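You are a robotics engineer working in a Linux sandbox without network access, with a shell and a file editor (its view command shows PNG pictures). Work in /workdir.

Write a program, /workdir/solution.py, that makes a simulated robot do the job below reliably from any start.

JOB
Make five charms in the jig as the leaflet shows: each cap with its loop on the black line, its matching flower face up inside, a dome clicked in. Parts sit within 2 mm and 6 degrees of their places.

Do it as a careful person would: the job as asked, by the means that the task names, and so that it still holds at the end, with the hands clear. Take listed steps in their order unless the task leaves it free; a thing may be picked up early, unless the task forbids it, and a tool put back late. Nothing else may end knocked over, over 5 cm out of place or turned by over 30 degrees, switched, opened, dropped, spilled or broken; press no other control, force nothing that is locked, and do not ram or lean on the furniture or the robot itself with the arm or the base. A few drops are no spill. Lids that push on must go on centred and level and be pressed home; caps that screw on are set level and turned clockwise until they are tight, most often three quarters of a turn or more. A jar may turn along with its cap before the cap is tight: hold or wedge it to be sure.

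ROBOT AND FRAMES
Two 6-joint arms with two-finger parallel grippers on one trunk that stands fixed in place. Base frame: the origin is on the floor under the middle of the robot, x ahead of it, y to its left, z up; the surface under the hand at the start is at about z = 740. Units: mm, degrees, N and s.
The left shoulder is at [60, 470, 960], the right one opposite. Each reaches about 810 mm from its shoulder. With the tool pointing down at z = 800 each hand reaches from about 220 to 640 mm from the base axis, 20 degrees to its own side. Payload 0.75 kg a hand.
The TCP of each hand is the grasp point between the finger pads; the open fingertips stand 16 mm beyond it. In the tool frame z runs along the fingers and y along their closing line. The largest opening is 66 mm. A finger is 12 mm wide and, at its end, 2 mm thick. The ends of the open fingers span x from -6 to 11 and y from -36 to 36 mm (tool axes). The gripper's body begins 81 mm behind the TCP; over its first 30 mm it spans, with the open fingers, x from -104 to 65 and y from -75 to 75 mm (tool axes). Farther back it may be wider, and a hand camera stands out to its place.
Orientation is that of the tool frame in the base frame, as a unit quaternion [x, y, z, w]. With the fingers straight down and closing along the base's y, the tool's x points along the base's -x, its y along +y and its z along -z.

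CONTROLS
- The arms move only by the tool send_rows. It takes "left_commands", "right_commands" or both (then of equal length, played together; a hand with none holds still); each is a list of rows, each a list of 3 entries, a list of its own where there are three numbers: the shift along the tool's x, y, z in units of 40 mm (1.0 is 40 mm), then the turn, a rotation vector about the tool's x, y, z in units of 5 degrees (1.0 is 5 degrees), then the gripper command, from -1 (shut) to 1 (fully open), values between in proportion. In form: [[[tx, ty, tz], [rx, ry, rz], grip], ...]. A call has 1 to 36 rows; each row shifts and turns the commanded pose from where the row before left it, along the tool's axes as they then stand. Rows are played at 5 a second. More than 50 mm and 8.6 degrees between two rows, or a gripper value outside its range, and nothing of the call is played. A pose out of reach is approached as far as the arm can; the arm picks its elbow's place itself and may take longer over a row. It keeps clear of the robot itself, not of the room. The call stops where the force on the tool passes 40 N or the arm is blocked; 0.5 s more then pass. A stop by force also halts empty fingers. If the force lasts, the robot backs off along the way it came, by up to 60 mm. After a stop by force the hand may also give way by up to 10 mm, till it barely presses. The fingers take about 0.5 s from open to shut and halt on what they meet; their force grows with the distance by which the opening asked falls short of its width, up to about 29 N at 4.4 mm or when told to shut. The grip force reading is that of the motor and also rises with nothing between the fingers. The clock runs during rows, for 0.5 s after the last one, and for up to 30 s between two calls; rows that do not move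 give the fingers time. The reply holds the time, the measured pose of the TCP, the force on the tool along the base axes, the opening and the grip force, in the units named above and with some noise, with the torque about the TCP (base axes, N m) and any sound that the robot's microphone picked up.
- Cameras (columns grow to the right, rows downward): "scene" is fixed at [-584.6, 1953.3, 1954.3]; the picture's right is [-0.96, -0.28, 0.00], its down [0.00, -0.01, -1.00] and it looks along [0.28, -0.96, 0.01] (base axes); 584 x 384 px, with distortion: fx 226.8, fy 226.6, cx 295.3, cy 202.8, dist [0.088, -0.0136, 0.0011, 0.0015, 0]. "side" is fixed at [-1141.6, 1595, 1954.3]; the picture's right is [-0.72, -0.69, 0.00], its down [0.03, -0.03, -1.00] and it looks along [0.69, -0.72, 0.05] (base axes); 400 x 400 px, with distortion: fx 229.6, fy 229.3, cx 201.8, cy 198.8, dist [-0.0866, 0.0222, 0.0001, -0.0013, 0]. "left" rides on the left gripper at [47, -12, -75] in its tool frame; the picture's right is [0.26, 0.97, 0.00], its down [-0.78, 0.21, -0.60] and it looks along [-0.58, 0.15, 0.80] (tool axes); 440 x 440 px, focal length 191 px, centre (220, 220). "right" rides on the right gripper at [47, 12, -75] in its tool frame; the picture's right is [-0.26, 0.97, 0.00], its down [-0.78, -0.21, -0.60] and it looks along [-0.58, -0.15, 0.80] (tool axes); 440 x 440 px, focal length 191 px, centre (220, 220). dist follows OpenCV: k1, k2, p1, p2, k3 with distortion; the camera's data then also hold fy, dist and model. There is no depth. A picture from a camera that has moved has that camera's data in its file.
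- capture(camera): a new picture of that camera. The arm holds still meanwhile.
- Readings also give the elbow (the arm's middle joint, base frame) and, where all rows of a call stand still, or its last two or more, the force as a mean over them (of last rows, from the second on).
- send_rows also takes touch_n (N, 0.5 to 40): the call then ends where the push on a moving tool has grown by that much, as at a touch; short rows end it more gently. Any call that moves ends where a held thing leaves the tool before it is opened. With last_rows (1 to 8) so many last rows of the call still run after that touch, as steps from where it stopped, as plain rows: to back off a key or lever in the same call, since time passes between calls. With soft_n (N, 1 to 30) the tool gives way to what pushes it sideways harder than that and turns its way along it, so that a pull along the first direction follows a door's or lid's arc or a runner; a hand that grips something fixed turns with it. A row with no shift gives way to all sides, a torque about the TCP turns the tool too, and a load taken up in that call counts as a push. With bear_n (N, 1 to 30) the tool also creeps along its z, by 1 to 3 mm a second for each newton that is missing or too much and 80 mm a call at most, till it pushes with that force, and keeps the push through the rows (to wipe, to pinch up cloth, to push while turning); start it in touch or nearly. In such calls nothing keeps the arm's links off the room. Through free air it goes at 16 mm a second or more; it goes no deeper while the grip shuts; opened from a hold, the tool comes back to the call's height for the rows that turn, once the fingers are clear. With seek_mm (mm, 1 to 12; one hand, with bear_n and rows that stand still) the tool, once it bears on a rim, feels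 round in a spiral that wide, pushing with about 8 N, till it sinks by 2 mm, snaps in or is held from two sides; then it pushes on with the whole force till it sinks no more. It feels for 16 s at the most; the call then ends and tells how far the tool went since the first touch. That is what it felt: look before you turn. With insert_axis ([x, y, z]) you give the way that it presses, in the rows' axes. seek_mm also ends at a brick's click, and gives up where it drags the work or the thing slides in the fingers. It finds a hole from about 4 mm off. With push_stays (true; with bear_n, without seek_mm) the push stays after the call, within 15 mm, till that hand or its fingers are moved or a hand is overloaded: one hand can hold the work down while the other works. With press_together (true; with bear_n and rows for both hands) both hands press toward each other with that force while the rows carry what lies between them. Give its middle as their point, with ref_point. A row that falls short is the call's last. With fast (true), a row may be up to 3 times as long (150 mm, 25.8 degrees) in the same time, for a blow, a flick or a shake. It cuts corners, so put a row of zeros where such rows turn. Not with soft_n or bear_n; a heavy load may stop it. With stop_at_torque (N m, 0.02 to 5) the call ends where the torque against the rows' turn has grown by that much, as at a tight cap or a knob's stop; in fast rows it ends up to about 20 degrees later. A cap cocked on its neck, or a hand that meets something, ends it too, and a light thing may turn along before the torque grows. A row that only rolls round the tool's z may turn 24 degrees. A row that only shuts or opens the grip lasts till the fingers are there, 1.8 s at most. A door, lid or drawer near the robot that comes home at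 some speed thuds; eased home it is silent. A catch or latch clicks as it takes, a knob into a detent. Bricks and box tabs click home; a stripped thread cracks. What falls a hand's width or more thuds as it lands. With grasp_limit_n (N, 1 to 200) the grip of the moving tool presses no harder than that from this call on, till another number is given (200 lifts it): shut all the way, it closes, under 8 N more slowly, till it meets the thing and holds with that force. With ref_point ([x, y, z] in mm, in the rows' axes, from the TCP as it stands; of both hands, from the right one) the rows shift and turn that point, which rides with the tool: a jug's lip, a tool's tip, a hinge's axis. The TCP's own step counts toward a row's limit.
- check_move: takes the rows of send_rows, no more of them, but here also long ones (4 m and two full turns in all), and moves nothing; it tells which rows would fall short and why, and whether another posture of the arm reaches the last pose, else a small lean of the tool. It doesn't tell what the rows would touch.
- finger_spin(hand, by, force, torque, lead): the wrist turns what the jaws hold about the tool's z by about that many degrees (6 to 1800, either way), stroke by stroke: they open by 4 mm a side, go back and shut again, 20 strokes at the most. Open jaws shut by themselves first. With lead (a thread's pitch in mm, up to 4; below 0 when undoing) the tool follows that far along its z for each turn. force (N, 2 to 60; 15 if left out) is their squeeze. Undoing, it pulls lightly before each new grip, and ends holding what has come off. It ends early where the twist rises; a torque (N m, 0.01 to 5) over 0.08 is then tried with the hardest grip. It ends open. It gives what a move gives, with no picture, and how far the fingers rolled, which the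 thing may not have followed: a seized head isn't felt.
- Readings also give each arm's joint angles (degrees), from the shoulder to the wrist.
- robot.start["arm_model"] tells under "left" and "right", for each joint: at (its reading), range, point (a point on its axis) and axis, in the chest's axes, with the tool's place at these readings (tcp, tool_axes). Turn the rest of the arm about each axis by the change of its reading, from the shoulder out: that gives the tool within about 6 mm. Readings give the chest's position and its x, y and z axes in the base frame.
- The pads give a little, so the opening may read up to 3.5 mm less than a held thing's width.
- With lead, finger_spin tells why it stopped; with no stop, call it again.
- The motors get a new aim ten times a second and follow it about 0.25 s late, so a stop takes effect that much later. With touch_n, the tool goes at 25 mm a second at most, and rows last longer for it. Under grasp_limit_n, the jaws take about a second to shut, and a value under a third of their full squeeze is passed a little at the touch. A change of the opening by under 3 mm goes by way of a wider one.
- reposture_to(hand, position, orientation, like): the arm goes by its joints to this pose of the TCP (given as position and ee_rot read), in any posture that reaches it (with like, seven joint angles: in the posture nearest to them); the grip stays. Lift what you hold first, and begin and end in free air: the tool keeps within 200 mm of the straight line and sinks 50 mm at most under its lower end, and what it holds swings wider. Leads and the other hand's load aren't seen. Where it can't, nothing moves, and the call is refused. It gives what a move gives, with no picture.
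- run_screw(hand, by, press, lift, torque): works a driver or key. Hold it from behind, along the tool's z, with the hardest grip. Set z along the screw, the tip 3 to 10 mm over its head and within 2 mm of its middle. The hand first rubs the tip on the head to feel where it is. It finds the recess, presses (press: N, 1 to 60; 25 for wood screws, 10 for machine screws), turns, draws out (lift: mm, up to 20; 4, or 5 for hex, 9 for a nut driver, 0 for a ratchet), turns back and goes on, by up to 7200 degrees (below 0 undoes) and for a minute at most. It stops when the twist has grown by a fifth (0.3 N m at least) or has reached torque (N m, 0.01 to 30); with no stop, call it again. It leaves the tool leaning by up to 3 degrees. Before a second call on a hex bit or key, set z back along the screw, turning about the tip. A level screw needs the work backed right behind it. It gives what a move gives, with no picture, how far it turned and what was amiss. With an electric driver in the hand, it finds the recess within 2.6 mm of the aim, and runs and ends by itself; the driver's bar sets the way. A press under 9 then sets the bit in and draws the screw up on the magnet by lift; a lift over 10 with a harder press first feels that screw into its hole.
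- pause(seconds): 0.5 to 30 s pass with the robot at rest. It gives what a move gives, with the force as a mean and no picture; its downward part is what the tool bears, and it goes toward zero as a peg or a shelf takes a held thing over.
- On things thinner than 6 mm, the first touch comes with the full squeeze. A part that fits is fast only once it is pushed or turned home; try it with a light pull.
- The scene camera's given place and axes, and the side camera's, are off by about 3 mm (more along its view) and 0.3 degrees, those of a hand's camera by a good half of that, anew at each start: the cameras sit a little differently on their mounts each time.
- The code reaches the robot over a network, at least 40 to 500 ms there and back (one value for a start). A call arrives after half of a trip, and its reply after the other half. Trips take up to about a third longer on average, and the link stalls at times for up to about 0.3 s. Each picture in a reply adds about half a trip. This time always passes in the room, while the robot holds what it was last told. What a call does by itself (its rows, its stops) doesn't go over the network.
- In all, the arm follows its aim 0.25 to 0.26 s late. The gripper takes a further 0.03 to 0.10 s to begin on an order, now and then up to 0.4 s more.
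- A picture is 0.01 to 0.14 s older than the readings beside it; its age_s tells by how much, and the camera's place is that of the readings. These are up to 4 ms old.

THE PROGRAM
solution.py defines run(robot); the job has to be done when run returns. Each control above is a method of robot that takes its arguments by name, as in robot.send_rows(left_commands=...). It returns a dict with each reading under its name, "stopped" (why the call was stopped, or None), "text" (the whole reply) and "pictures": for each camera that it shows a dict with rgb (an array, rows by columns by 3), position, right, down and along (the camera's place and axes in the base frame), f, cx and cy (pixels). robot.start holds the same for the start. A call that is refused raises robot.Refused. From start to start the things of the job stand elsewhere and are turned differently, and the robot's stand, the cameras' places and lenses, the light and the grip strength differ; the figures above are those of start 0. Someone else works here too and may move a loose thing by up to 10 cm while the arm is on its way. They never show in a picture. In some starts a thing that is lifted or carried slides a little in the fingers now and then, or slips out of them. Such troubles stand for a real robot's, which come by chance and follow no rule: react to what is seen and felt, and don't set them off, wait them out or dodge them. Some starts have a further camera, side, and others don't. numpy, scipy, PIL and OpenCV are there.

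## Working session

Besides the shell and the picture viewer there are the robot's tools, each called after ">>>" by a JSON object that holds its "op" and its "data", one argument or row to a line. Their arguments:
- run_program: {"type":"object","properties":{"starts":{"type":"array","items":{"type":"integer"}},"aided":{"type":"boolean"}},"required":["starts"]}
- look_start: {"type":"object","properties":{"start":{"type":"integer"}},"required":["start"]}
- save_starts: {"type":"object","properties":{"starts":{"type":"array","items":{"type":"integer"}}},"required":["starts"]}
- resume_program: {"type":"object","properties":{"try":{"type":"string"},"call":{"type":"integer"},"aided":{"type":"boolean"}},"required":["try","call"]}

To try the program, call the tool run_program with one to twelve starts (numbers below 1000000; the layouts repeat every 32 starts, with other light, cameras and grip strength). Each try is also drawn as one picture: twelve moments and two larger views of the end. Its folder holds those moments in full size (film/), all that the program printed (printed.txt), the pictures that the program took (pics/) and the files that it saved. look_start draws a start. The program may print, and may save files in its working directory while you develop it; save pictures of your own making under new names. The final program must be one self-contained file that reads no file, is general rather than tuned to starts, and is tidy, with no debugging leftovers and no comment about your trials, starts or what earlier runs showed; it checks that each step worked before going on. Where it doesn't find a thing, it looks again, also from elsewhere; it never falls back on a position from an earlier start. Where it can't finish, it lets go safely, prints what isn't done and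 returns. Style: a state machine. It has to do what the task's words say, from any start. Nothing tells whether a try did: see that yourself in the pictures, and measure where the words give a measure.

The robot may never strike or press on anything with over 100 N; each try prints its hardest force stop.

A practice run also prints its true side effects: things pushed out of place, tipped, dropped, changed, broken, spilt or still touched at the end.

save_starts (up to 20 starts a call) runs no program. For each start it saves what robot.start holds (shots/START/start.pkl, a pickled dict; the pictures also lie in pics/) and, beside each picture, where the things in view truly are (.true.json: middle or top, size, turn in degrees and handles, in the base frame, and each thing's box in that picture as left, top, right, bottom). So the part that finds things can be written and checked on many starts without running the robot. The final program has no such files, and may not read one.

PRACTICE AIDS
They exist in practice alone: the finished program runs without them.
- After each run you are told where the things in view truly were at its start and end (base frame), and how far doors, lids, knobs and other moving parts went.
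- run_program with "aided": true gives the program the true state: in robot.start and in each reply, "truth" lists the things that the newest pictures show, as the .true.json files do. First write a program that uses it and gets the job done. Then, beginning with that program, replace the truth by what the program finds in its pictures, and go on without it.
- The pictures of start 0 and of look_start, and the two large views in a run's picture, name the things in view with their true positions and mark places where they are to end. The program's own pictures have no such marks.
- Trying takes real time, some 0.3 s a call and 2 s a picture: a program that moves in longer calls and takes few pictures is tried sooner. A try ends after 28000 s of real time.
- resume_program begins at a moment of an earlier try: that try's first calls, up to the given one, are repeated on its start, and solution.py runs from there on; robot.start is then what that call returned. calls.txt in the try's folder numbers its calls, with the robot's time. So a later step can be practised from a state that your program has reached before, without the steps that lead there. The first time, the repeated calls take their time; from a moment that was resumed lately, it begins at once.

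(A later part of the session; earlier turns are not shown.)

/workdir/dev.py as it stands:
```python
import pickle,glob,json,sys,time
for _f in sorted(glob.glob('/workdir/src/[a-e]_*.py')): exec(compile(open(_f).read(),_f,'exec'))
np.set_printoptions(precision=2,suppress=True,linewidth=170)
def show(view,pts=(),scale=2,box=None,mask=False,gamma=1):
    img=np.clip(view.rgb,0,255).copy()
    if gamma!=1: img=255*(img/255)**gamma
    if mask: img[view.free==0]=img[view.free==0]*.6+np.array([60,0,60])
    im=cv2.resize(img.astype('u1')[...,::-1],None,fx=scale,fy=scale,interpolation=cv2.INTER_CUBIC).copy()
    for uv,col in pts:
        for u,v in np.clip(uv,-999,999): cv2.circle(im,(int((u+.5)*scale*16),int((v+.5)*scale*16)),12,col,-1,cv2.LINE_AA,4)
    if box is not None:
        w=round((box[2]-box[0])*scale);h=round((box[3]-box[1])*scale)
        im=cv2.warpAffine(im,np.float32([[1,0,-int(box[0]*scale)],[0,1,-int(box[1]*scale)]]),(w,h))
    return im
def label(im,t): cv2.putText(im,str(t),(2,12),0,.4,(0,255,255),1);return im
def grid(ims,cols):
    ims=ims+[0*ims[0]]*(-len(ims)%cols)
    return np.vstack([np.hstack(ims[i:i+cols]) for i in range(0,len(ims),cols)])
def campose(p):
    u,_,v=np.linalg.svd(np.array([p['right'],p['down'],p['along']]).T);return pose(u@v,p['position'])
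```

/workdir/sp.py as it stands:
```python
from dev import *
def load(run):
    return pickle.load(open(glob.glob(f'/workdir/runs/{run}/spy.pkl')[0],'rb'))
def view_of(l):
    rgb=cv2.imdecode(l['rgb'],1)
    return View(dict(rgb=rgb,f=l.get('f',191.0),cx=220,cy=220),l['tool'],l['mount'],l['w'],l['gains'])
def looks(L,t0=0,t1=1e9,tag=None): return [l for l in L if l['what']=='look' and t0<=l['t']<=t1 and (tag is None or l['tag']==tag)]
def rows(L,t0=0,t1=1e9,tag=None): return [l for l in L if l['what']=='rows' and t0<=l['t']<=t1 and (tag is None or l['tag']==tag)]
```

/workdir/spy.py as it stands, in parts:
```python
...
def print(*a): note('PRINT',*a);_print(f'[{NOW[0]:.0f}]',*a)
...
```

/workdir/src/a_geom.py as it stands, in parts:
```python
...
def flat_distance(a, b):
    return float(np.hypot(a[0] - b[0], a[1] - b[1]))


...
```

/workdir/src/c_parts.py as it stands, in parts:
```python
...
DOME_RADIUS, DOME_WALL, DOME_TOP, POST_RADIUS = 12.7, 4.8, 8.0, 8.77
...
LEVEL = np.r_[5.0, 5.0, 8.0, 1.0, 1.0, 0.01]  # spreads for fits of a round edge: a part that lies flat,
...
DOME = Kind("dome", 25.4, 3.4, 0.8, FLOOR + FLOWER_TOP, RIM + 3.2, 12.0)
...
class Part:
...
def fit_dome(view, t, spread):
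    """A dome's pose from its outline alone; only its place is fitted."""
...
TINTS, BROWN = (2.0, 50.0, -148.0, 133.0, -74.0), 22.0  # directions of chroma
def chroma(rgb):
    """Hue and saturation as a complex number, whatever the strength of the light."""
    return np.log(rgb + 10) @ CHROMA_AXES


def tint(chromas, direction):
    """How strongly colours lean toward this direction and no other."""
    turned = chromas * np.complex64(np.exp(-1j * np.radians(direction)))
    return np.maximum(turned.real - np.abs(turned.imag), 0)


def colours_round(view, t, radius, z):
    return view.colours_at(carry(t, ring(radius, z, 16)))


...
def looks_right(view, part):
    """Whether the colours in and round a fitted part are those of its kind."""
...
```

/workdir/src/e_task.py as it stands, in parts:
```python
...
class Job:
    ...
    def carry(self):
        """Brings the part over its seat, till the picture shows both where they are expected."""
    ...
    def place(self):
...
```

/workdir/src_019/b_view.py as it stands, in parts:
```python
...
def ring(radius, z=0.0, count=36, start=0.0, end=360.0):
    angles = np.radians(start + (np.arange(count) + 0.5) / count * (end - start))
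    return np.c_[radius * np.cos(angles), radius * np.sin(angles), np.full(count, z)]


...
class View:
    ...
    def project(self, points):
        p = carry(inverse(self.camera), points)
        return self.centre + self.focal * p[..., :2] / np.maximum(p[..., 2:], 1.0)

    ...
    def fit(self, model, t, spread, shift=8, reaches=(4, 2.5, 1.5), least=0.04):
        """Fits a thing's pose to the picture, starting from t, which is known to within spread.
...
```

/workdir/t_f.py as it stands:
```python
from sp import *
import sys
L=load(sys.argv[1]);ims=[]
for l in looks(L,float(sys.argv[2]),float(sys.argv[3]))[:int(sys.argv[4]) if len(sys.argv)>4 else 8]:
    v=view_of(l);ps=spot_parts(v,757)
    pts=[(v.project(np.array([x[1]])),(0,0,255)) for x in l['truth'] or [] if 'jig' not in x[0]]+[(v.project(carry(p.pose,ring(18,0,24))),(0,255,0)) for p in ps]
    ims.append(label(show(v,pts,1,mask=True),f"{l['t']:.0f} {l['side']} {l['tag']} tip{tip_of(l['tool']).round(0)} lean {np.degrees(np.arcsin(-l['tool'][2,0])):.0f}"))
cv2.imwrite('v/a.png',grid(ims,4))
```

>>> {"op": "run_program", "data": {
  "starts": [101,103,108,111,114,120,122,123,127,98,112,96],
  "aided": true
}}

```text
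start 101: the program ran to its end; ended at 874 s after 557 calls; force stops 0; side effects: none; picture: runs/020_start101/film.png
truly, at the start (base frame, mm): charm jig middle [424.0, -73.0, 758.0], turned -41.0 degrees; red charm cap middle [588.0, 132.0, 760.0], turned -55.0 degrees; red flower disc middle [630.0, -135.0, 758.0], turned 90.0 degrees; yellow charm cap middle [518.0, 114.0, 760.0], turned -110.0 degrees; yellow flower disc middle [630.0, 45.0, 758.0], turned 160.0 degrees; blue charm cap middle [587.0, 197.0, 760.0], turned -140.0 degrees; blue flower disc middle [630.0, -195.0, 758.0], turned -130.0 degrees; green charm cap middle [518.0, 240.0, 760.0], turned -75.0 degrees; purple charm cap middle [517.0, 180.0, 760.0], turned -30.0 degrees; purple flower disc middle [630.0, -15.0, 758.0], turned 10.0 degrees; charms project board middle [590.0, -75.0, 748.0], turned -90.0 degrees
truly, at the end (base frame, mm): charm jig middle [424.0, -74.0, 758.0], turned -41.0 degrees; red charm cap middle [348.0, -2.0, 764.0], turned -41.0 degrees; red flower disc middle [345.0, -4.0, 763.0], turned -160.0 degrees; yellow charm cap middle [387.0, -36.0, 766.0], turned -40.0 degrees; yellow flower disc middle [385.0, -39.0, 765.0], turned 76.0 degrees; blue charm cap middle [427.0, -70.0, 768.0], turned -41.0 degrees; green charm cap middle [466.0, -104.0, 770.0], turned -43.0 degrees; green flower disc middle [463.0, -106.0, 769.0], turned 32.0 degrees; purple charm cap middle [505.0, -138.0, 772.0], turned -43.0 degrees; purple flower disc middle [502.0, -140.0, 771.0], turned 74.0 degrees; glass dome middle [345.0, -5.0, 768.0], turned 153.0 degrees; glass dome middle [385.0, -39.0, 770.0], turned 95.0 degrees; glass dome middle [463.0,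 -106.0, 774.0], turned 94.0 degrees; teal t-shirt middle [609.0, -578.0, 776.0], its own corners (two of the hem, then the upper outer ends) [[605.0, -499.0, 745.0], [613.0, -571.0, 745.0], [511.0, -627.0, 745.0], [686.0, -523.0, 745.0]], the middle of its top edge [586.0, -662.0, 749.0], 20% lying open; shirt basket middle [600.0, -575.0, 765.0], turned -180.0 degrees; charms project board middle [590.0, -75.0, 748.0], turned -90.0 degrees
[828] Blue cap: its loop is 4 degrees off the line.
[874] All five charms are made.
sim 873.9 real 1407 cpu 29 calls 423 looks 134

start 103: the program ran to its end; ended at 1332 s after 846 calls; force stops 0; side effects: none; picture: runs/020_start103/film.png
truly, at the start (base frame, mm): charm jig middle [446.0, 35.0, 759.0], turned -175.0 degrees; red charm cap middle [588.0, 182.0, 760.0], turned -55.0 degrees; red flower disc middle [630.0, -85.0, 758.0], turned 90.0 degrees; yellow charm cap middle [518.0, 164.0, 760.0], turned -110.0 degrees; yellow flower disc middle [630.0, 95.0, 758.0], turned 160.0 degrees; blue charm cap middle [587.0, 247.0, 760.0], turned -140.0 degrees; blue flower disc middle [630.0, -145.0, 758.0], turned -130.0 degrees; green charm cap middle [518.0, 290.0, 760.0], turned -75.0 degrees; purple charm cap middle [517.0, 230.0, 760.0], turned -30.0 degrees; purple flower disc middle [630.0, 35.0, 758.0], turned 10.0 degrees; charms project board middle [590.0, -25.0, 748.0], turned -90.0 degrees
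truly, at the end (base frame, mm): charm jig middle [446.0, 35.0, 759.0], turned -175.0 degrees; red charm cap middle [548.0, 40.0, 774.0], turned -175.0 degrees; red flower disc middle [548.0, 43.0, 774.0], turned 94.0 degrees; yellow charm cap middle [496.0, 35.0, 771.0], turned -176.0 degrees; yellow flower disc middle [496.0, 38.0, 771.0], turned 106.0 degrees; blue charm cap middle [445.0, 30.0, 769.0], turned -179.0 degrees; blue flower disc middle [445.0, 34.0, 768.0], turned -93.0 degrees; green charm cap middle [394.0, 25.0, 766.0], turned -175.0 degrees; green flower disc middle [394.0, 29.0, 765.0], turned 8.0 degrees; purple charm cap middle [341.0, 20.0, 763.0], turned -177.0 degrees; purple flower disc middle [341.0, 24.0, 762.0], turned -91.0 degrees; glass dome middle [548.0, 43.0, 779.0], turned 142.0 degrees; glass dome middle [393.0, 29.0, 770.0], turned 123.0 degrees; glass dome middle [341.0, 23.0, 768.0], turned 123.0 degrees; glass dome middle [445.0, 34.0, 773.0], turned 122.0 degrees; teal t-shirt middle [609.0, -528.0, 776.0], its own corners (two of the hem, then the upper outer ends) [[605.0, -449.0, 745.0], [613.0, -521.0, 745.0], [511.0, -577.0, 745.0], [686.0, -473.0, 745.0]], the middle of its top edge [586.0, -612.0, 749.0], 20% lying open
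[589] Green flower: it isn't to be seen.
[684] Green flower: it isn't to be seen.
[761] Purple flower: the fingers don't get round it.
[808] Yellow dome: it isn't where it was seen.
[840] Yellow dome: the fingers don't get round it.
[867] Yellow dome: the fingers don't get round it.
[877] Yellow dome: it isn't where it was seen.
[882] Yellow dome: it lies out of reach.
[904] Yellow dome: the fingers don't get round it.
[932] Yellow dome: the fingers don't get round it.
[955] Yellow dome: the fingers don't get round it.
[960] Yellow dome: it lies out of reach.
[1109] Purple dome: it isn't where it was seen.
[1141] Purple dome: the fingers don't get round it.
[1174] Purple dome: the fingers missed it.
[1190] Purple dome: it isn't where it was seen.
[1214] Purple dome: the fingers don't get round it.
[1332] Not done: the dome of the yellow charm.
sim 1331.8 real 2095 cpu 104 calls 637 looks 209

start 108: the program ran to its end; ended at 1146 s after 741 calls; force stops 1, the hardest at 40 N; side effects: none; picture: runs/020_start108/film.png
truly, at the start (base frame, mm): charm jig middle [415.0, -80.0, 757.0], turned 153.0 degrees; red charm cap middle [588.0, 182.0, 760.0], turned -55.0 degrees; red flower disc middle [630.0, -85.0, 758.0], turned 90.0 degrees; yellow charm cap middle [518.0, 164.0, 760.0], turned -110.0 degrees; yellow flower disc middle [630.0, 95.0, 758.0], turned 160.0 degrees; blue charm cap middle [587.0, 248.0, 760.0], turned -140.0 degrees; blue flower disc middle [630.0, -145.0, 758.0], turned -130.0 degrees; green charm cap middle [518.0, 290.0, 760.0], turned -75.0 degrees; green flower disc middle [630.0, -25.0, 758.0], turned -60.0 degrees; purple charm cap middle [517.0, 230.0, 760.0], turned -30.0 degrees; purple flower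 disc middle [630.0, 35.0, 758.0], turned 10.0 degrees; charms project board middle [590.0, -25.0, 748.0], turned -90.0 degrees
truly, at the end (base frame, mm): charm jig middle [414.0, -81.0, 757.0], turned 154.0 degrees; red charm cap middle [505.0, -131.0, 772.0], turned 153.0 degrees; red flower disc middle [507.0, -128.0, 771.0], turned 152.0 degrees; yellow charm cap middle [458.0, -108.0, 769.0], turned 154.0 degrees; yellow flower disc middle [460.0, -104.0, 769.0], turned 161.0 degrees; blue charm cap middle [412.0, -85.0, 767.0], turned 154.0 degrees; blue flower disc middle [413.0, -82.0, 767.0], turned -152.0 degrees; green charm cap middle [365.0, -63.0, 765.0], turned 154.0 degrees; green flower disc middle [367.0, -60.0, 765.0], turned 37.0 degrees; glass dome middle [506.0, -128.0, 776.0], turned 90.0 degrees; glass dome middle [367.0, -60.0, 770.0], turned 94.0 degrees; teal t-shirt middle [610.0, -528.0, 776.0], its own corners (two of the hem, then the upper outer ends) [[605.0, -449.0, 745.0], [613.0, -521.0, 745.0], [511.0, -577.0, 745.0], [686.0, -473.0, 745.0]], the middle of its top edge [586.0, -612.0, 749.0], 20% lying open; shirt basket middle [600.0, -524.0, 765.0], turned -180.0 degrees
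[113] Red cap: it isn't where it was seen.
[176] Red flower: the right arm was stopped in row 16 (right hand): the held thing left the tool; the commanded pose is now the measured one.
[188] Red flower: it isn't where it was seen.
[396] Blue cap: its loop is 17 degrees off the line.
[644] Yellow dome: the right arm was stopped in row 4 (right hand): the held thing left the tool; the commanded pose is now the measured one.
[653] Yellow dome: it isn't where it was seen.
[661] Yellow dome: it isn't where it was seen.
[686] Yellow dome: the fingers don't get round it.
[690] Yellow dome: it lies out of reach.
[887] Purple dome: it isn't to be seen.
[922] Purple dome: the fingers don't get round it.
[963] Purple dome: it isn't where it was seen.
[984] Purple dome: the fingers don't get round it.
[1010] Purple dome: the fingers don't get round it.
[1039] Purple dome: the fingers don't get round it.
[1056] Purple dome: the right arm was stopped in row 7 (right hand): the force on the tool passed its limit at 40 N (the readings are from after the stop); the commanded pose is now the measured one.
[1070] Purple dome: it isn't where it was seen.
[1089] Purple dome: it isn't where it was seen.
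[1103] Red cap: its loop is 9 degrees off the line.
[1146] Not done: the dome of the purple charm.
sim 1146.0 real 1986 cpu 85 calls 544 looks 197

start 111: the program ran to its end; ended at 854 s after 546 calls; force stops 0; side effects: none; picture: runs/020_start111/film.png
truly, at the start (base frame, mm): charm jig middle [422.0, -86.0, 758.0], turned 31.0 degrees; red charm cap middle [588.0, 132.0, 760.0], turned -55.0 degrees; yellow charm cap middle [518.0, 114.0, 760.0], turned -110.0 degrees; yellow flower disc middle [630.0, 45.0, 758.0], turned 160.0 degrees; blue charm cap middle [587.0, 197.0, 760.0], turned -140.0 degrees; blue flower disc middle [630.0, -195.0, 758.0], turned -130.0 degrees; green charm cap middle [518.0, 240.0, 760.0], turned -75.0 degrees; purple charm cap middle [517.0, 180.0, 760.0], turned -30.0 degrees; purple flower disc middle [630.0, -15.0, 758.0], turned 10.0 degrees; charms project board middle [590.0, -75.0, 748.0], turned -90.0 degrees; teal t-shirt middle [609.0, -578.0, 776.0], its own corners (two of the hem, then the upper outer ends) [[605.0, -499.0, 745.0], [613.0, -571.0, 745.0], [511.0, -627.0, 745.0], [686.0, -523.0, 745.0]], the middle of its top edge [586.0, -662.0, 749.0], 20% lying open
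truly, at the end (base frame, mm): charm jig middle [421.0, -86.0, 758.0], turned 31.0 degrees; red charm cap middle [328.0, -135.0, 763.0], turned 32.0 degrees; red flower disc middle [330.0, -138.0, 763.0], turned -139.0 degrees; yellow charm cap middle [373.0, -108.0, 765.0], turned 31.0 degrees; yellow flower disc middle [375.0, -112.0, 765.0], turned 102.0 degrees; blue charm cap middle [418.0, -82.0, 767.0], turned 32.0 degrees; blue flower disc middle [419.0, -85.0, 767.0], turned -152.0 degrees; purple charm cap middle [507.0, -28.0, 772.0], turned 30.0 degrees; purple flower disc middle [509.0, -31.0, 771.0], turned 56.0 degrees; glass dome middle [330.0, -138.0, 768.0], turned 89.0 degrees; charms project board middle [590.0, -75.0, 748.0], turned -90.0 degrees; teal t-shirt middle [609.0, -578.0, 776.0], its own corners (two of the hem, then the upper outer ends) [[605.0, -499.0, 745.0], [613.0, -571.0, 745.0], [511.0, -627.0, 745.0], [686.0, -523.0, 745.0]], the middle of its top edge [586.0, -662.0, 749.0], 20% lying open; shirt basket middle [600.0, -575.0, 765.0], turned -180.0 degrees
[604] Purple flower: the fingers don't get round it.
[854] All five charms are made.
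sim 854.1 real 1354 cpu 24 calls 425 looks 121

start 114: the program ran to its end; ended at 1296 s after 714 calls; force stops 0; side effects: none; picture: runs/020_start114/film.png
truly, at the start (base frame, mm): charm jig middle [418.0, -179.0, 756.0], turned -78.0 degrees; red charm cap middle [588.0, 182.0, 760.0], turned -55.0 degrees; yellow charm cap middle [518.0, 164.0, 760.0], turned -110.0 degrees; yellow flower disc middle [630.0, 95.0, 758.0], turned 160.0 degrees; blue charm cap middle [587.0, 248.0, 760.0], turned -140.0 degrees; blue flower disc middle [630.0, -145.0, 758.0], turned -130.0 degrees; green charm cap middle [518.0, 290.0, 760.0], turned -75.0 degrees; green flower disc middle [630.0, -25.0, 758.0], turned -60.0 degrees; purple charm cap middle [517.0, 230.0, 760.0], turned -30.0 degrees; purple flower disc middle [630.0, 35.0, 758.0], turned 10.0 degrees; charms project board middle [590.0, -25.0, 748.0], turned -90.0 degrees
truly, at the end (base frame, mm): charm jig middle [418.0, -179.0, 756.0], turned -77.0 degrees; blue charm cap middle [422.0, -178.0, 766.0], turned -76.0 degrees; blue flower disc middle [418.0, -178.0, 765.0], turned -3.0 degrees; green flower disc middle [631.0, -24.0, 758.0], turned -60.0 degrees; purple charm cap middle [445.0, -279.0, 768.0], turned -77.0 degrees; purple flower disc middle [442.0, -281.0, 767.0], turned -97.0 degrees; glass dome middle [418.0, -179.0, 771.0], turned 73.0 degrees; teal t-shirt middle [610.0, -528.0, 776.0], its own corners (two of the hem, then the upper outer ends) [[605.0, -449.0, 745.0], [613.0, -521.0, 745.0], [511.0, -577.0, 745.0], [686.0, -473.0, 745.0]], the middle of its top edge [586.0, -612.0, 749.0], 20% lying open; shirt basket middle [600.0, -524.0,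 765.0], turned -180.0 degrees; charms project board middle [591.0, -25.0, 748.0], turned -90.0 degrees
[453] Green cap: it isn't where it was seen.
[476] Green cap: it isn't where it was seen.
[499] Green cap: it isn't where it was seen.
[532] Green cap: it isn't where it was seen.
[566] Green cap: it isn't where it was seen.
[600] Green cap: it isn't where it was seen.
[634] Green cap: it isn't where it was seen.
[658] Green cap: it isn't where it was seen.
[681] Green cap: it isn't where it was seen.
[1041] Purple dome: the pictures of it don't agree.
[1061] Purple dome: the fingers missed it.
[1093] Purple dome: the fingers don't get round it.
[1129] Purple dome: the fingers don't get round it.
[1168] Purple dome: the fingers don't get round it.
[1202] Purple dome: the fingers don't get round it.
[1222] Purple dome: it isn't where it was seen.
[1253] Purple dome: the fingers don't get round it.
[1276] Purple dome: it isn't where it was seen.
[1296] Not done: the cap of the green charm; the flower of the green charm; the dome of the green charm; the dome of the purple charm.
sim 1295.9 real 2022 cpu 89 calls 530 looks 184

start 120: the program ran to its end; ended at 886 s after 572 calls; force stops 0; side effects: none; picture: runs/020_start120/film.png
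truly, at the start (base frame, mm): charm jig middle [441.0, -68.0, 758.0], turned 155.0 degrees; red charm cap middle [588.0, 132.0, 760.0], turned -55.0 degrees; yellow charm cap middle [518.0, 114.0, 760.0], turned -110.0 degrees; yellow flower disc middle [630.0, 45.0, 758.0], turned 160.0 degrees; blue charm cap middle [587.0, 197.0, 760.0], turned -140.0 degrees; blue flower disc middle [630.0, -195.0, 758.0], turned -130.0 degrees; green charm cap middle [518.0, 240.0, 760.0], turned -75.0 degrees; purple charm cap middle [517.0, 180.0, 760.0], turned -30.0 degrees; purple flower disc middle [630.0, -15.0, 758.0], turned 10.0 degrees; glass dome middle [515.0, -265.0, 761.0], turned 90.0 degrees; glass dome middle [585.0, -280.0, 761.0], turned 90.0 degrees; charms project board middle [590.0, -75.0, 748.0], turned -90.0 degrees; teal t-shirt middle [609.0, -578.0, 776.0], its own corners (two of the hem, then the upper outer ends) [[605.0, -499.0, 745.0], [613.0, -571.0, 745.0], [511.0, -627.0, 745.0], [686.0, -523.0, 745.0]], the middle of its top edge [586.0, -662.0, 749.0], 20% lying open; shirt basket middle [600.0, -575.0, 765.0], turned -180.0 degrees; charm leaflet middle [830.0, -94.0, 873.0], turned -88.0 degrees
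truly, at the end (base frame, mm): charm jig middle [441.0, -68.0, 758.0], turned 155.0 degrees; red charm cap middle [532.0, -118.0, 773.0], turned 155.0 degrees; red flower disc middle [533.0, -115.0, 773.0], turned 121.0 degrees; yellow charm cap middle [485.0, -95.0, 771.0], turned 154.0 degrees; yellow flower disc middle [486.0, -92.0, 770.0], turned 150.0 degrees; blue charm cap middle [438.0, -73.0, 768.0], turned 155.0 degrees; blue flower disc middle [439.0, -70.0, 768.0], turned -81.0 degrees; green flower disc middle [392.0, -48.0, 765.0], turned 50.0 degrees; purple flower disc middle [346.0, -26.0, 763.0], turned 106.0 degrees; glass dome middle [533.0, -115.0, 778.0], turned 94.0 degrees; glass dome middle [486.0, -92.0, 776.0], turned 93.0 degrees; shirt basket middle [609.0, -565.0, 765.0], turned -180.0 degrees; charms project board middle [590.0, -75.0, 748.0], turned -90.0 degrees; teal t-shirt middle [623.0, -570.0, 767.0], its own corners (two of the hem, then the upper outer ends) [[609.0, -492.0, 746.0], [603.0, -560.0, 746.0], [517.0, -623.0, 745.0], [699.0, -518.0, 745.0]], the middle of its top edge [592.0, -659.0, 749.0], 22% lying open
[291] Blue cap: the left arm was stopped in row 4 (left hand): the held thing left the tool; the commanded pose is now the measured one.
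[616] Green dome: the fingers missed it.
[636] Green dome: it isn't where it was seen.
[660] Green dome: it isn't where it was seen.
[669] Green dome: it isn't where it was seen.
[691] Green dome: the fingers don't get round it.
[700] Green dome: it isn't where it was seen.
[711] Green dome: it isn't where it was seen.
[721] Green dome: it isn't where it was seen.
[738] Green dome: the fingers missed it.
[747] Purple dome: it isn't where it was seen.
[756] Purple dome: it isn't where it was seen.
[776] Purple dome: it isn't where it was seen.
[788] Purple dome: it isn't where it was seen.
[797] Purple dome: it isn't where it was seen.
[812] Purple dome: it isn't where it was seen.
[816] Purple dome: it lies out of reach.
[844] Purple dome: the fingers don't get round it.
[870] Purple dome: the fingers don't get round it.
[886] Not done: the dome of the green charm; the dome of the purple charm.
sim 885.7 real 2087 cpu 59 calls 412 looks 160

start 122: the program ran to its end; ended at 966 s after 570 calls; force stops 0; side effects: none; picture: runs/020_start122/film.png
truly, at the start (base frame, mm): charm jig middle [450.0, -127.0, 759.0], turned -13.0 degrees; red charm cap middle [588.0, 132.0, 760.0], turned -55.0 degrees; yellow charm cap middle [518.0, 114.0, 760.0], turned -110.0 degrees; yellow flower disc middle [630.0, 45.0, 758.0], turned 160.0 degrees; blue charm cap middle [587.0, 197.0, 760.0], turned -140.0 degrees; green flower disc middle [630.0, -75.0, 758.0], turned -60.0 degrees; purple charm cap middle [517.0, 180.0, 760.0], turned -30.0 degrees; purple flower disc middle [630.0, -15.0, 758.0], turned 10.0 degrees; charms project board middle [590.0, -75.0, 748.0], turned -90.0 degrees; teal t-shirt middle [609.0, -578.0, 776.0], its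 own corners (two of the hem, then the upper outer ends) [[605.0, -499.0, 745.0], [613.0, -571.0, 745.0], [511.0, -627.0, 745.0], [686.0, -523.0, 745.0]], the middle of its top edge [586.0, -662.0, 749.0], 20% lying open; shirt basket middle [600.0, -575.0, 765.0], turned -180.0 degrees
truly, at the end (base frame, mm): charm jig middle [450.0, -127.0, 759.0], turned -13.0 degrees; red charm cap middle [349.0, -98.0, 763.0], turned -12.0 degrees; red flower disc middle [348.0, -101.0, 763.0], turned -118.0 degrees; yellow charm cap middle [399.0, -110.0, 766.0], turned -14.0 degrees; yellow flower disc middle [398.0, -114.0, 765.0], turned 116.0 degrees; blue charm cap middle [450.0, -122.0, 769.0], turned -13.0 degrees; blue flower disc middle [450.0, -125.0, 768.0], turned -144.0 degrees; green charm cap middle [500.0, -133.0, 772.0], turned -11.0 degrees; green flower disc middle [500.0, -136.0, 771.0], turned -131.0 degrees; purple charm cap middle [551.0, -145.0, 775.0], turned -12.0 degrees; purple flower disc middle [550.0, -149.0, 774.0], turned -49.0 degrees; glass dome middle [348.0, -102.0, 768.0], turned 91.0 degrees; glass dome middle [499.0, -137.0, 776.0], turned 96.0 degrees; charms project board middle [590.0, -75.0, 748.0], turned -90.0 degrees; teal t-shirt middle [609.0, -578.0, 776.0], its own corners (two of the hem, then the upper outer ends) [[605.0, -499.0, 745.0], [613.0, -571.0, 745.0], [511.0, -627.0, 745.0], [686.0, -523.0, 745.0]], the middle of its top edge [586.0, -662.0, 749.0], 20% lying open; shirt basket middle [600.0, -575.0, 765.0], turned -180.0 degrees
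[461] Green cap: it isn't where it was seen.
[966] All five charms are made.
sim 966.1 real 1382 cpu 42 calls 431 looks 139

start 123: the program ran to its end; ended at 962 s after 638 calls; force stops 0; side effects: none; picture: runs/020_start123/film.png
truly, at the start (base frame, mm): charm jig middle [418.0, -115.0, 756.0], turned -98.0 degrees; red charm cap middle [588.0, 132.0, 760.0], turned -55.0 degrees; red flower disc middle [630.0, -135.0, 758.0], turned 90.0 degrees; yellow charm cap middle [518.0, 114.0, 760.0], turned -110.0 degrees; yellow flower disc middle [630.0, 45.0, 758.0], turned 160.0 degrees; blue charm cap middle [587.0, 198.0, 760.0], turned -140.0 degrees; blue flower disc middle [630.0, -195.0, 758.0], turned -130.0 degrees; green charm cap middle [518.0, 240.0, 760.0], turned -75.0 degrees; green flower disc middle [630.0, -75.0, 758.0], turned -60.0 degrees; purple charm cap middle [517.0, 180.0, 760.0], turned -30.0 degrees; purple flower disc middle [630.0, -15.0, 758.0], turned 10.0 degrees; charms project board middle [590.0, -75.0, 748.0], turned -90.0 degrees
truly, at the end (base frame, mm): charm jig middle [418.0, -115.0, 756.0], turned -98.0 degrees; red charm cap middle [436.0, -12.0, 766.0], turned -98.0 degrees; red flower disc middle [432.0, -12.0, 765.0], turned 154.0 degrees; yellow charm cap middle [428.0, -64.0, 766.0], turned -98.0 degrees; yellow flower disc middle [424.0, -64.0, 765.0], turned 109.0 degrees; blue charm cap middle [421.0, -115.0, 766.0], turned -97.0 degrees; green charm cap middle [413.0, -167.0, 766.0], turned -99.0 degrees; green flower disc middle [410.0, -167.0, 765.0], turned 81.0 degrees; purple charm cap middle [406.0, -218.0, 766.0], turned -99.0 degrees; purple flower disc middle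 [402.0, -218.0, 765.0], turned 122.0 degrees; glass dome middle [432.0, -12.0, 770.0], turned 98.0 degrees; glass dome middle [409.0, -166.0, 770.0], turned 95.0 degrees; charms project board middle [590.0, -75.0, 748.0], turned -90.0 degrees; shirt basket middle [599.0, -574.0, 765.0], turned 180.0 degrees; teal t-shirt middle [632.0, -550.0, 767.0], its own corners (two of the hem, then the upper outer ends) [[610.0, -478.0, 745.0], [612.0, -553.0, 745.0], [519.0, -618.0, 745.0], [696.0, -503.0, 745.0]], the middle of its top edge [599.0, -649.0, 750.0], 20% lying open
[646] Purple flower: the hand doesn't come to rest over its place.
[713] Yellow cap: its loop is 7 degrees off the line.
[839] Purple dome: it isn't where it was seen.
[866] Purple dome: the fingers missed it.
[876] Purple dome: it isn't where it was seen.
[887] Purple dome: it isn't where it was seen.
[894] Purple dome: it isn't where it was seen.
[902] Purple dome: it isn't where it was seen.
[924] Purple dome: the fingers don't get round it.
[934] Purple dome: it isn't where it was seen.
[942] Purple dome: it isn't where it was seen.
[962] Not done: the dome of the purple charm.
sim 961.5 real 2104 cpu 42 calls 490 looks 148

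start 127: the program ran to its end; ended at 997 s after 565 calls; force stops 0; side effects: none; picture: runs/020_start127/film.png
truly, at the start (base frame, mm): charm jig middle [429.0, -91.0, 757.0], turned 66.0 degrees; red charm cap middle [588.0, 132.0, 760.0], turned -55.0 degrees; red flower disc middle [630.0, -135.0, 758.0], turned 90.0 degrees; yellow charm cap middle [518.0, 114.0, 760.0], turned -110.0 degrees; yellow flower disc middle [630.0, 45.0, 758.0], turned 160.0 degrees; blue charm cap middle [587.0, 198.0, 760.0], turned -140.0 degrees; blue flower disc middle [630.0, -195.0, 758.0], turned -130.0 degrees; green charm cap middle [518.0, 240.0, 760.0], turned -75.0 degrees; green flower disc middle [630.0, -75.0, 758.0], turned -60.0 degrees; purple charm cap middle [517.0, 180.0, 760.0], turned -30.0 degrees; purple flower disc middle [630.0, -15.0, 758.0], turned 10.0 degrees; charms project board middle [590.0, -75.0, 748.0], turned -90.0 degrees
truly, at the end (base frame, mm): charm jig middle [428.0, -90.0, 757.0], turned 67.0 degrees; red charm cap middle [381.0, -184.0, 764.0], turned 67.0 degrees; red flower disc middle [384.0, -185.0, 763.0], turned -146.0 degrees; yellow charm cap middle [402.0, -136.0, 765.0], turned 68.0 degrees; yellow flower disc middle [405.0, -138.0, 765.0], turned 108.0 degrees; blue charm cap middle [422.0, -88.0, 767.0], turned 69.0 degrees; blue flower disc middle [425.0, -90.0, 766.0], turned -67.0 degrees; glass dome middle [384.0, -185.0, 769.0], turned 98.0 degrees; shirt basket middle [603.0, -562.0, 765.0], turned -178.0 degrees; teal t-shirt middle [616.0, -565.0, 773.0], its own corners (two of the hem, then the upper outer ends) [[605.0, -486.0, 745.0], [615.0, -559.0, 745.0], [516.0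, -619.0, 745.0], [687.0, -507.0, 745.0]], the middle of its top edge [592.0, -651.0, 749.0], 20% lying open; charms project board middle [589.0, -73.0, 748.0], turned -90.0 degrees
[498] Purple cap: the left arm was stopped in row 10 (left hand): the held thing left the tool; the commanded pose is now the measured one.
[846] Purple dome: it isn't where it was seen.
[866] Purple dome: it isn't where it was seen.
[887] Purple dome: it isn't where it was seen.
[900] Purple dome: it isn't where it was seen.
[910] Purple dome: it isn't where it was seen.
[920] Purple dome: it isn't where it was seen.
[953] Purple dome: the fingers missed it.
[962] Purple dome: it isn't where it was seen.
[972] Purple dome: it isn't where it was seen.
[997] Not done: the dome of the purple charm.
sim 997.1 real 1641 cpu 41 calls 425 looks 140

start 98: the program ran to its end; ended at 1010 s after 541 calls; force stops 0; side effects: none; picture: runs/020_start98/film.png
truly, at the start (base frame, mm): charm jig middle [386.0, -41.0, 757.0], turned 101.0 degrees; red charm cap middle [538.0, 182.0, 760.0], turned -55.0 degrees; red flower disc middle [580.0, -85.0, 758.0], turned 90.0 degrees; yellow charm cap middle [468.0, 164.0, 760.0], turned -110.0 degrees; yellow flower disc middle [580.0, 95.0, 758.0], turned 160.0 degrees; blue charm cap middle [537.0, 248.0, 760.0], turned -140.0 degrees; blue flower disc middle [580.0, -145.0, 758.0], turned -130.0 degrees; green flower disc middle [580.0, -25.0, 758.0], turned -60.0 degrees; purple charm cap middle [467.0, 230.0, 760.0], turned -30.0 degrees; purple flower disc middle [580.0, 35.0, 758.0], turned 10.0 degrees; charms project board middle [540.0, -25.0, 748.0], turned -90.0 degrees; teal t-shirt middle [560.0, -528.0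, 776.0], its own corners (two of the hem, then the upper outer ends) [[555.0, -449.0, 745.0], [563.0, -521.0, 745.0], [461.0, -577.0, 745.0], [636.0, -473.0, 745.0]], the middle of its top edge [536.0, -612.0, 749.0], 20% lying open
truly, at the end (base frame, mm): charm jig middle [386.0, -42.0, 757.0], turned 101.0 degrees; red charm cap middle [399.0, -145.0, 768.0], turned 100.0 degrees; red flower disc middle [402.0, -144.0, 768.0], turned -9.0 degrees; yellow charm cap middle [389.0, -94.0, 767.0], turned 99.0 degrees; yellow flower disc middle [392.0, -94.0, 767.0], turned 141.0 degrees; blue charm cap middle [380.0, -43.0, 766.0], turned 101.0 degrees; blue flower disc middle [383.0, -42.0, 766.0], turned -118.0 degrees; green charm cap middle [370.0, 8.0, 765.0], turned 104.0 degrees; green flower disc middle [373.0, 9.0, 765.0], turned 3.0 degrees; purple charm cap middle [360.0, 60.0, 764.0], turned 101.0 degrees; purple flower disc middle [362.0, 61.0, 764.0], turned -60.0 degrees; glass dome middle [402.0, -144.0, 773.0], turned 87.0 degrees; glass dome middle [382.0, -43.0, 771.0], turned 87.0 degrees; glass dome middle [362.0, 61.0, 769.0], turned -165.0 degrees; glass dome middle [392.0, -93.0, 772.0], turned 89.0 degrees; glass dome middle [373.0, 8.0, 770.0], turned 120.0 degrees
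[663] Purple flower: the fingers missed it.
[700] Purple flower: the left arm was stopped in row 18 (left hand): the held thing left the tool; the commanded pose is now the measured one.
[1010] All five charms are made.
sim 1009.7 real 1460 cpu 28 calls 412 looks 129

start 112: the program ran to its end; ended at 897 s after 559 calls; force stops 0; side effects: none; picture: runs/020_start112/film.png
truly, at the start (base frame, mm): charm jig middle [371.0, -94.0, 756.0], turned 79.0 degrees; red charm cap middle [538.0, 132.0, 760.0], turned -55.0 degrees; yellow charm cap middle [468.0, 114.0, 760.0], turned -110.0 degrees; yellow flower disc middle [580.0, 45.0, 758.0], turned 160.0 degrees; blue charm cap middle [537.0, 197.0, 760.0], turned -140.0 degrees; green charm cap middle [468.0, 240.0, 760.0], turned -75.0 degrees; green flower disc middle [580.0, -75.0, 758.0], turned -60.0 degrees; purple flower disc middle [580.0, -15.0, 758.0], turned 10.0 degrees; glass dome middle [465.0, -265.0, 761.0], turned 90.0 degrees; charms project board middle [540.0, -75.0, 748.0], turned -90.0 degrees; teal t-shirt middle [559.0, -578.0, 776.0], its own corners (two of the hem, then the upper outer ends) [[555.0, -499.0, 745.0], [563.0, -571.0, 745.0], [461.0, -627.0, 745.0], [636.0, -523.0, 745.0]], the middle of its top edge [536.0, -662.0, 749.0], 20% lying open; shirt basket middle [550.0, -575.0, 765.0], turned -180.0 degrees
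truly, at the end (base frame, mm): charm jig middle [371.0, -94.0, 756.0], turned 79.0 degrees; yellow flower disc middle [357.0, -144.0, 764.0], turned 144.0 degrees; green flower disc middle [378.0, -43.0, 766.0], turned 19.0 degrees; purple charm cap middle [385.0, 9.0, 767.0], turned 78.0 degrees; purple flower disc middle [388.0, 7.0, 767.0], turned 100.0 degrees; glass dome middle [388.0, 8.0, 772.0], turned 137.0 degrees; glass dome middle [367.0, -94.0, 770.0], turned 94.0 degrees; charms project board middle [540.0, -75.0, 748.0], turned -90.0 degrees; teal t-shirt middle [559.0, -578.0, 776.0], its own corners (two of the hem, then the upper outer ends) [[555.0, -499.0, 745.0], [563.0, -571.0, 745.0], [461.0, -627.0, 745.0], [636.0, -523.0, 745.0]], the middle of its top edge [536.0, -662.0, 749.0], 20% lying open; shirt basket middle [550.0, -575.0, 765.0], turned -180.0 degrees
[380] Blue cap: the right arm was stopped in row 8 (right hand): the held thing left the tool; the commanded pose is now the measured one.
[556] Yellow flower: the left arm was stopped in row 11 (left hand): the held thing left the tool; the commanded pose is now the measured one.
[897] All five charms are made.
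sim 896.8 real 1379 cpu 31 calls 426 looks 133

start 96: the program ran to its end; ended at 1085 s after 629 calls; force stops 0; side effects: none; picture: runs/020_start96/film.png
truly, at the start (base frame, mm): charm jig middle [405.0, 74.0, 759.0], turned 180.0 degrees; red charm cap middle [538.0, 182.0, 760.0], turned -55.0 degrees; yellow charm cap middle [468.0, 164.0, 760.0], turned -110.0 degrees; yellow flower disc middle [580.0, 95.0, 758.0], turned 160.0 degrees; blue charm cap middle [537.0, 247.0, 760.0], turned -140.0 degrees; blue flower disc middle [580.0, -145.0, 758.0], turned -130.0 degrees; purple charm cap middle [467.0, 230.0, 760.0], turned -30.0 degrees; purple flower disc middle [580.0, 35.0, 758.0], turned 10.0 degrees; charms project board middle [540.0, -25.0, 748.0], turned -90.0 degrees
truly, at the end (base frame, mm): charm jig middle [405.0, 74.0, 759.0], turned -180.0 degrees; red charm cap middle [509.0, 69.0, 775.0], turned -177.0 degrees; red flower disc middle [509.0, 73.0, 775.0], turned 82.0 degrees; yellow charm cap middle [456.0, 69.0, 772.0], turned -179.0 degrees; blue charm cap middle [404.0, 69.0, 769.0], turned 180.0 degrees; blue flower disc middle [404.0, 72.0, 769.0], turned -109.0 degrees; green charm cap middle [352.0, 68.0, 766.0], turned -178.0 degrees; green flower disc middle [352.0, 71.0, 765.0], turned -9.0 degrees; purple charm cap middle [301.0, 68.0, 763.0], turned -178.0 degrees; glass dome middle [404.0, 72.0, 774.0], turned -105.0 degrees; glass dome middle [352.0, 72.0, 771.0], turned 124.0 degrees; teal t-shirt middle [559.0, -528.0, 776.0], its own corners (two of the hem, then the upper outer ends) [[555.0, -449.0, 745.0], [563.0, -521.0, 745.0], [461.0, -577.0, 745.0], [636.0, -473.0, 745.0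]], the middle of its top edge [536.0, -612.0, 749.0], 20% lying open; shirt basket middle [550.0, -525.0, 765.0], turned -180.0 degrees; charms project board middle [540.0, -25.0, 748.0], turned -90.0 degrees
[442] Purple flower: the left arm was stopped in row 7 (left hand): the held thing left the tool; the commanded pose is now the measured one.
[450] Purple flower: it isn't where it was seen.
[458] Purple flower: it isn't where it was seen.
[466] Purple flower: it isn't where it was seen.
[475] Purple flower: it isn't where it was seen.
[498] Purple flower: the fingers missed it.
[616] Purple flower: it isn't to be seen.
[703] Purple flower: it isn't to be seen.
[815] Purple flower: it isn't to be seen.
[908] Yellow cap: its loop is 4 degrees off the line.
[941] Blue dome: it isn't where it was seen.
[1085] Not done: the flower of the purple charm; the dome of the purple charm.
sim 1084.8 real 1743 cpu 151 calls 444 looks 185
```

```bash
cd /workdir && for s in 103:800:830 123:825:870 127:835:870 120:600:640; do IFS=: read a b c <<< $s; echo "== $a"; awk -v b=$b -v c=$c '$1>=b && $1<=c' runs/020_start$a/notes.txt | cut -c1-170; done; python3 t_f.py 020_start123 828 862 8
```

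```text
== 103
 808.5 PRINT Yellow dome: it isn't where it was seen.
 808.5 > recover yellow dome
 811.7 > search yellow dome
 814.3 > approach yellow dome
 827.7    right at [ 592. -216.  725.] foot 0.0 tilt 0 lean 29 reach 513 q [ 19.  52.  75.  34.  35. -65.]
 827.7 > grasp yellow dome
== 123
 827.2    settle True 3 [-0.05 -1.23 -0.63] [-0.55 -0.36 -0.33]
 833.1 > check_cap green dome
 833.1    seated [ 0.54 -0.58  0.01 -0.01 -0.01  0.39]
 833.1 > choose green cap
 833.1 > search purple dome
 833.1 > approach purple dome
 839.1 PRINT Purple dome: it isn't where it was seen.
 839.1 > recover purple dome
 842.3 > search purple dome
 843.7 > approach purple dome
 849.5    right at [ 541. -452.  751.] foot 0.0 tilt 0 lean 0 reach 485 q [ 2. 41. 85. -0. 54.  2.]
 849.5 > grasp purple dome
 861.4    settle False 8 [ 0.65 -0.13  0.82] [ 0.67 -0.08  1.06]
 865.9 PRINT Purple dome: the fingers missed it.
 865.9 > recover purple dome
 869.1 > search purple dome
== 127
 839.2    seated [-0.58  0.27  0.04 -0.02 -0.02 -3.7 ]
 839.2 > choose green cap
 839.2 > search purple dome
 839.2 > approach purple dome
 846.3 PRINT Purple dome: it isn't where it was seen.
 846.3 > recover purple dome
 849.8 > search purple dome
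 855.6 > approach purple dome
 866.3 PRINT Purple dome: it isn't where it was seen.
 866.3 > recover purple dome
 869.8 > search purple dome
== 120
 601.3 > check_cap blue dome
 601.3    seated [0.72 0.72 0.03 0.01 0.02 1.58]
 601.3 > choose blue cap
 601.3 > search green dome
 601.3 > approach green dome
 608.5    right at [ 584. -348.  760.] foot -8.0 tilt 0 lean 0 reach 540 q [13. 50. 65. -0. 64. 73.]
 608.5 > grasp green dome
 613.4    settle True 2 [-0.33 -0.03  1.85] [0.37 0.22 0.05]
 615.6 PRINT Green dome: the fingers missed it.
 615.6 > recover green dome
 618.9 > search green dome
 628.9 > approach green dome
 635.8 PRINT Green dome: it isn't where it was seen.
 635.8 > recover green dome
 639.3 > search green dome
```

View /workdir/v/a.png

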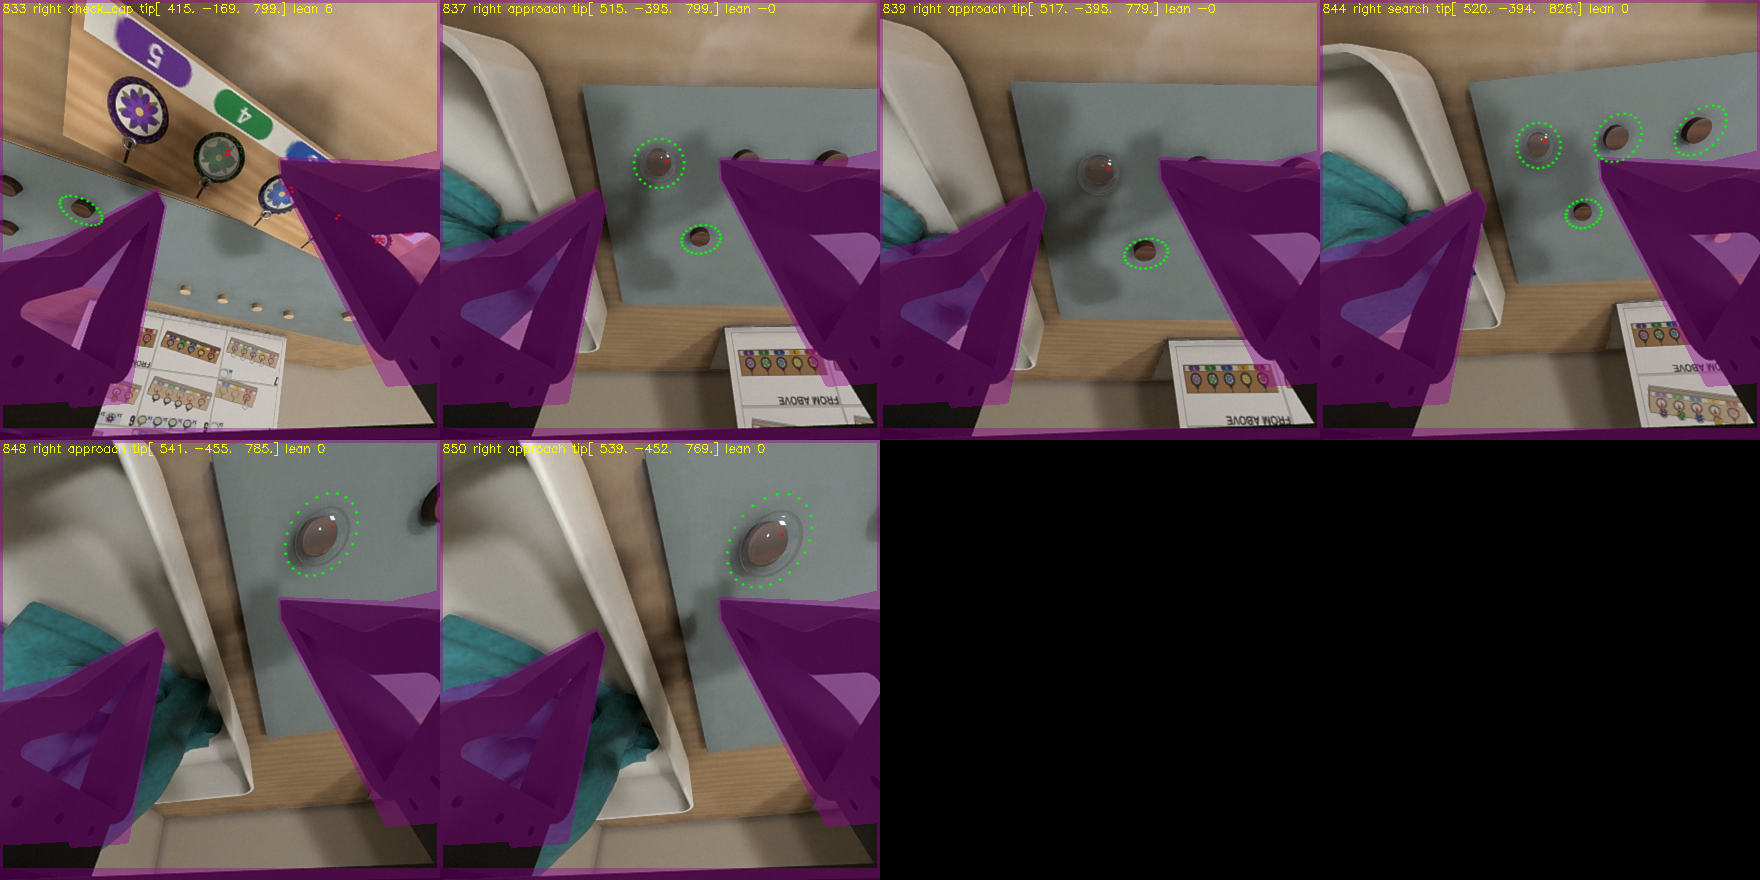

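```bash
cd /workdir && cat > t_dm.py <<'EOF'
from sp import *
ims=[];R=[]
for d in sorted(glob.glob('runs/020_start*')+glob.glob('runs/019_start*')):
    L=pickle.load(open(d+'/spy.pkl','rb'))
    for i,l in enumerate(L):
        if l['what']=='look' and l['tag']=='approach' and l['kind']=='dome' and l['footing']<0:
            tr=[x for x in l['truth'] or [] if 'dome' in x[0] and flat_distance(x[1],l['part'][:3,3])<22 and x[1][2]>759]
            R.append(dict(l,run=d[5:],real=bool(tr)))
pickle.dump(R,open('postdome.pkl','wb'));print(len(R))
EOF
python3 t_dm.py; cat > t_dm2.py <<'EOF'
from sp import *
ims=[];S=[]
for l in pickle.load(open('postdome.pkl','rb')):
    v=view_of(l);p=Part(DOME,None,l['part'])
    f=v.fit(post_model,p.pose,LEVEL,10,(3,2,1.5,1.5));p.pose=f.pose
    post,beside=(colours_round(v,p.pose,r,0) for r in (5.,17.))
    a=np.sort(tint(chroma(post),BROWN))[2]-np.sort(tint(chroma(beside),BROWN))[-4];b=np.sort(np.abs(chroma(post)))[-3];c=np.median(post)/np.median(beside)
    m=fit_dome(v,f.pose,np.r_[.7,.7,.7]).support
    S.append((l['real'],f.support,a,b,c,m))
    if not(f.support>.85 and looks_right(v,p)) or not l['real']:
        print(l['run'],round(l['t']),np.array(S[-1]),p.place.round(0));q=v.project(l['part'][:3,3])
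        ims.append(label(cv2.resize(show(v,[(v.project(carry(f.pose,ring(POST_RADIUS,0,16))),(0,255,0))],2.5,(q[0]-48,q[1]-48,q[0]+48,q[1]+48)),(240,240)),l['run'][-6:]+f" {l['t']:.0f}"))
S=np.array(S);print(np.percentile(S[S[:,0]==1],[0,2,10,50,90,100],axis=0))
cv2.imwrite('v/a.png',grid(ims[:14],7))
EOF
python3 t_dm2.py
```

```text
237
019_start3 219 [1.   0.38 0.   0.07 0.82 0.21] [ 476. -326.  761.]
019_start3 789 [0.   0.   0.   0.09 1.18 0.15] [ 547. -348.  757.]
019_start7 1111 [1.   0.85 0.27 0.5  0.67 0.48] [ 509. -279.  754.]
020_start103 804 [0.   0.67 0.   0.12 0.67 0.19] [ 541. -203.  730.]
020_start103 808 [1.   0.85 0.22 0.31 0.66 0.47] [ 579. -233.  751.]
020_start103 1109 [1.   0.78 0.24 0.28 0.69 0.29] [ 578. -300.  756.]
020_start114 1022 [1.   0.85 0.2  0.26 0.79 0.43] [ 510. -341.  758.]
020_start114 1030 [1.   0.85 0.24 0.29 0.67 0.48] [ 579. -301.  763.]
020_start114 1038 [1.   0.77 0.21 0.25 0.73 0.4 ] [ 510. -341.  758.]
020_start120 747 [1.   0.85 0.24 0.33 0.71 0.43] [ 515. -388.  755.]
020_start123 747 [1.   0.85 0.18 0.26 0.69 0.57] [ 519. -332.  760.]
020_start123 752 [1.   0.81 0.19 0.25 0.72 0.55] [ 519. -394.  759.]
020_start123 839 [1.   0.85 0.2  0.24 0.68 0.56] [ 519. -394.  760.]
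020_start127 846 [1.   0.77 0.07 0.12 0.86 0.45] [ 511. -389.  761.]
020_start127 866 [1.   0.69 0.06 0.12 0.85 0.49] [ 512. -390.  762.]
020_start127 887 [1.   0.69 0.06 0.12 0.86 0.45] [ 511. -389.  760.]
020_start96 825 [0.   0.65 0.33 0.39 0.51 0.28] [ 476. -196.  734.]
020_start96 941 [0.   0.54 0.43 0.52 0.58 0.33] [ 484. -223.  734.]
[[1.   0.38 0.   0.07 0.53 0.21]
 [1.   0.77 0.1  0.16 0.57 0.31]
 [1.   0.88 0.14 0.21 0.61 0.38]
 [1.   0.96 0.18 0.26 0.68 0.49]
 [1.   1.   0.23 0.31 0.78 0.57]
 [1.   1.   0.3  0.52 0.86 0.7 ]]
```

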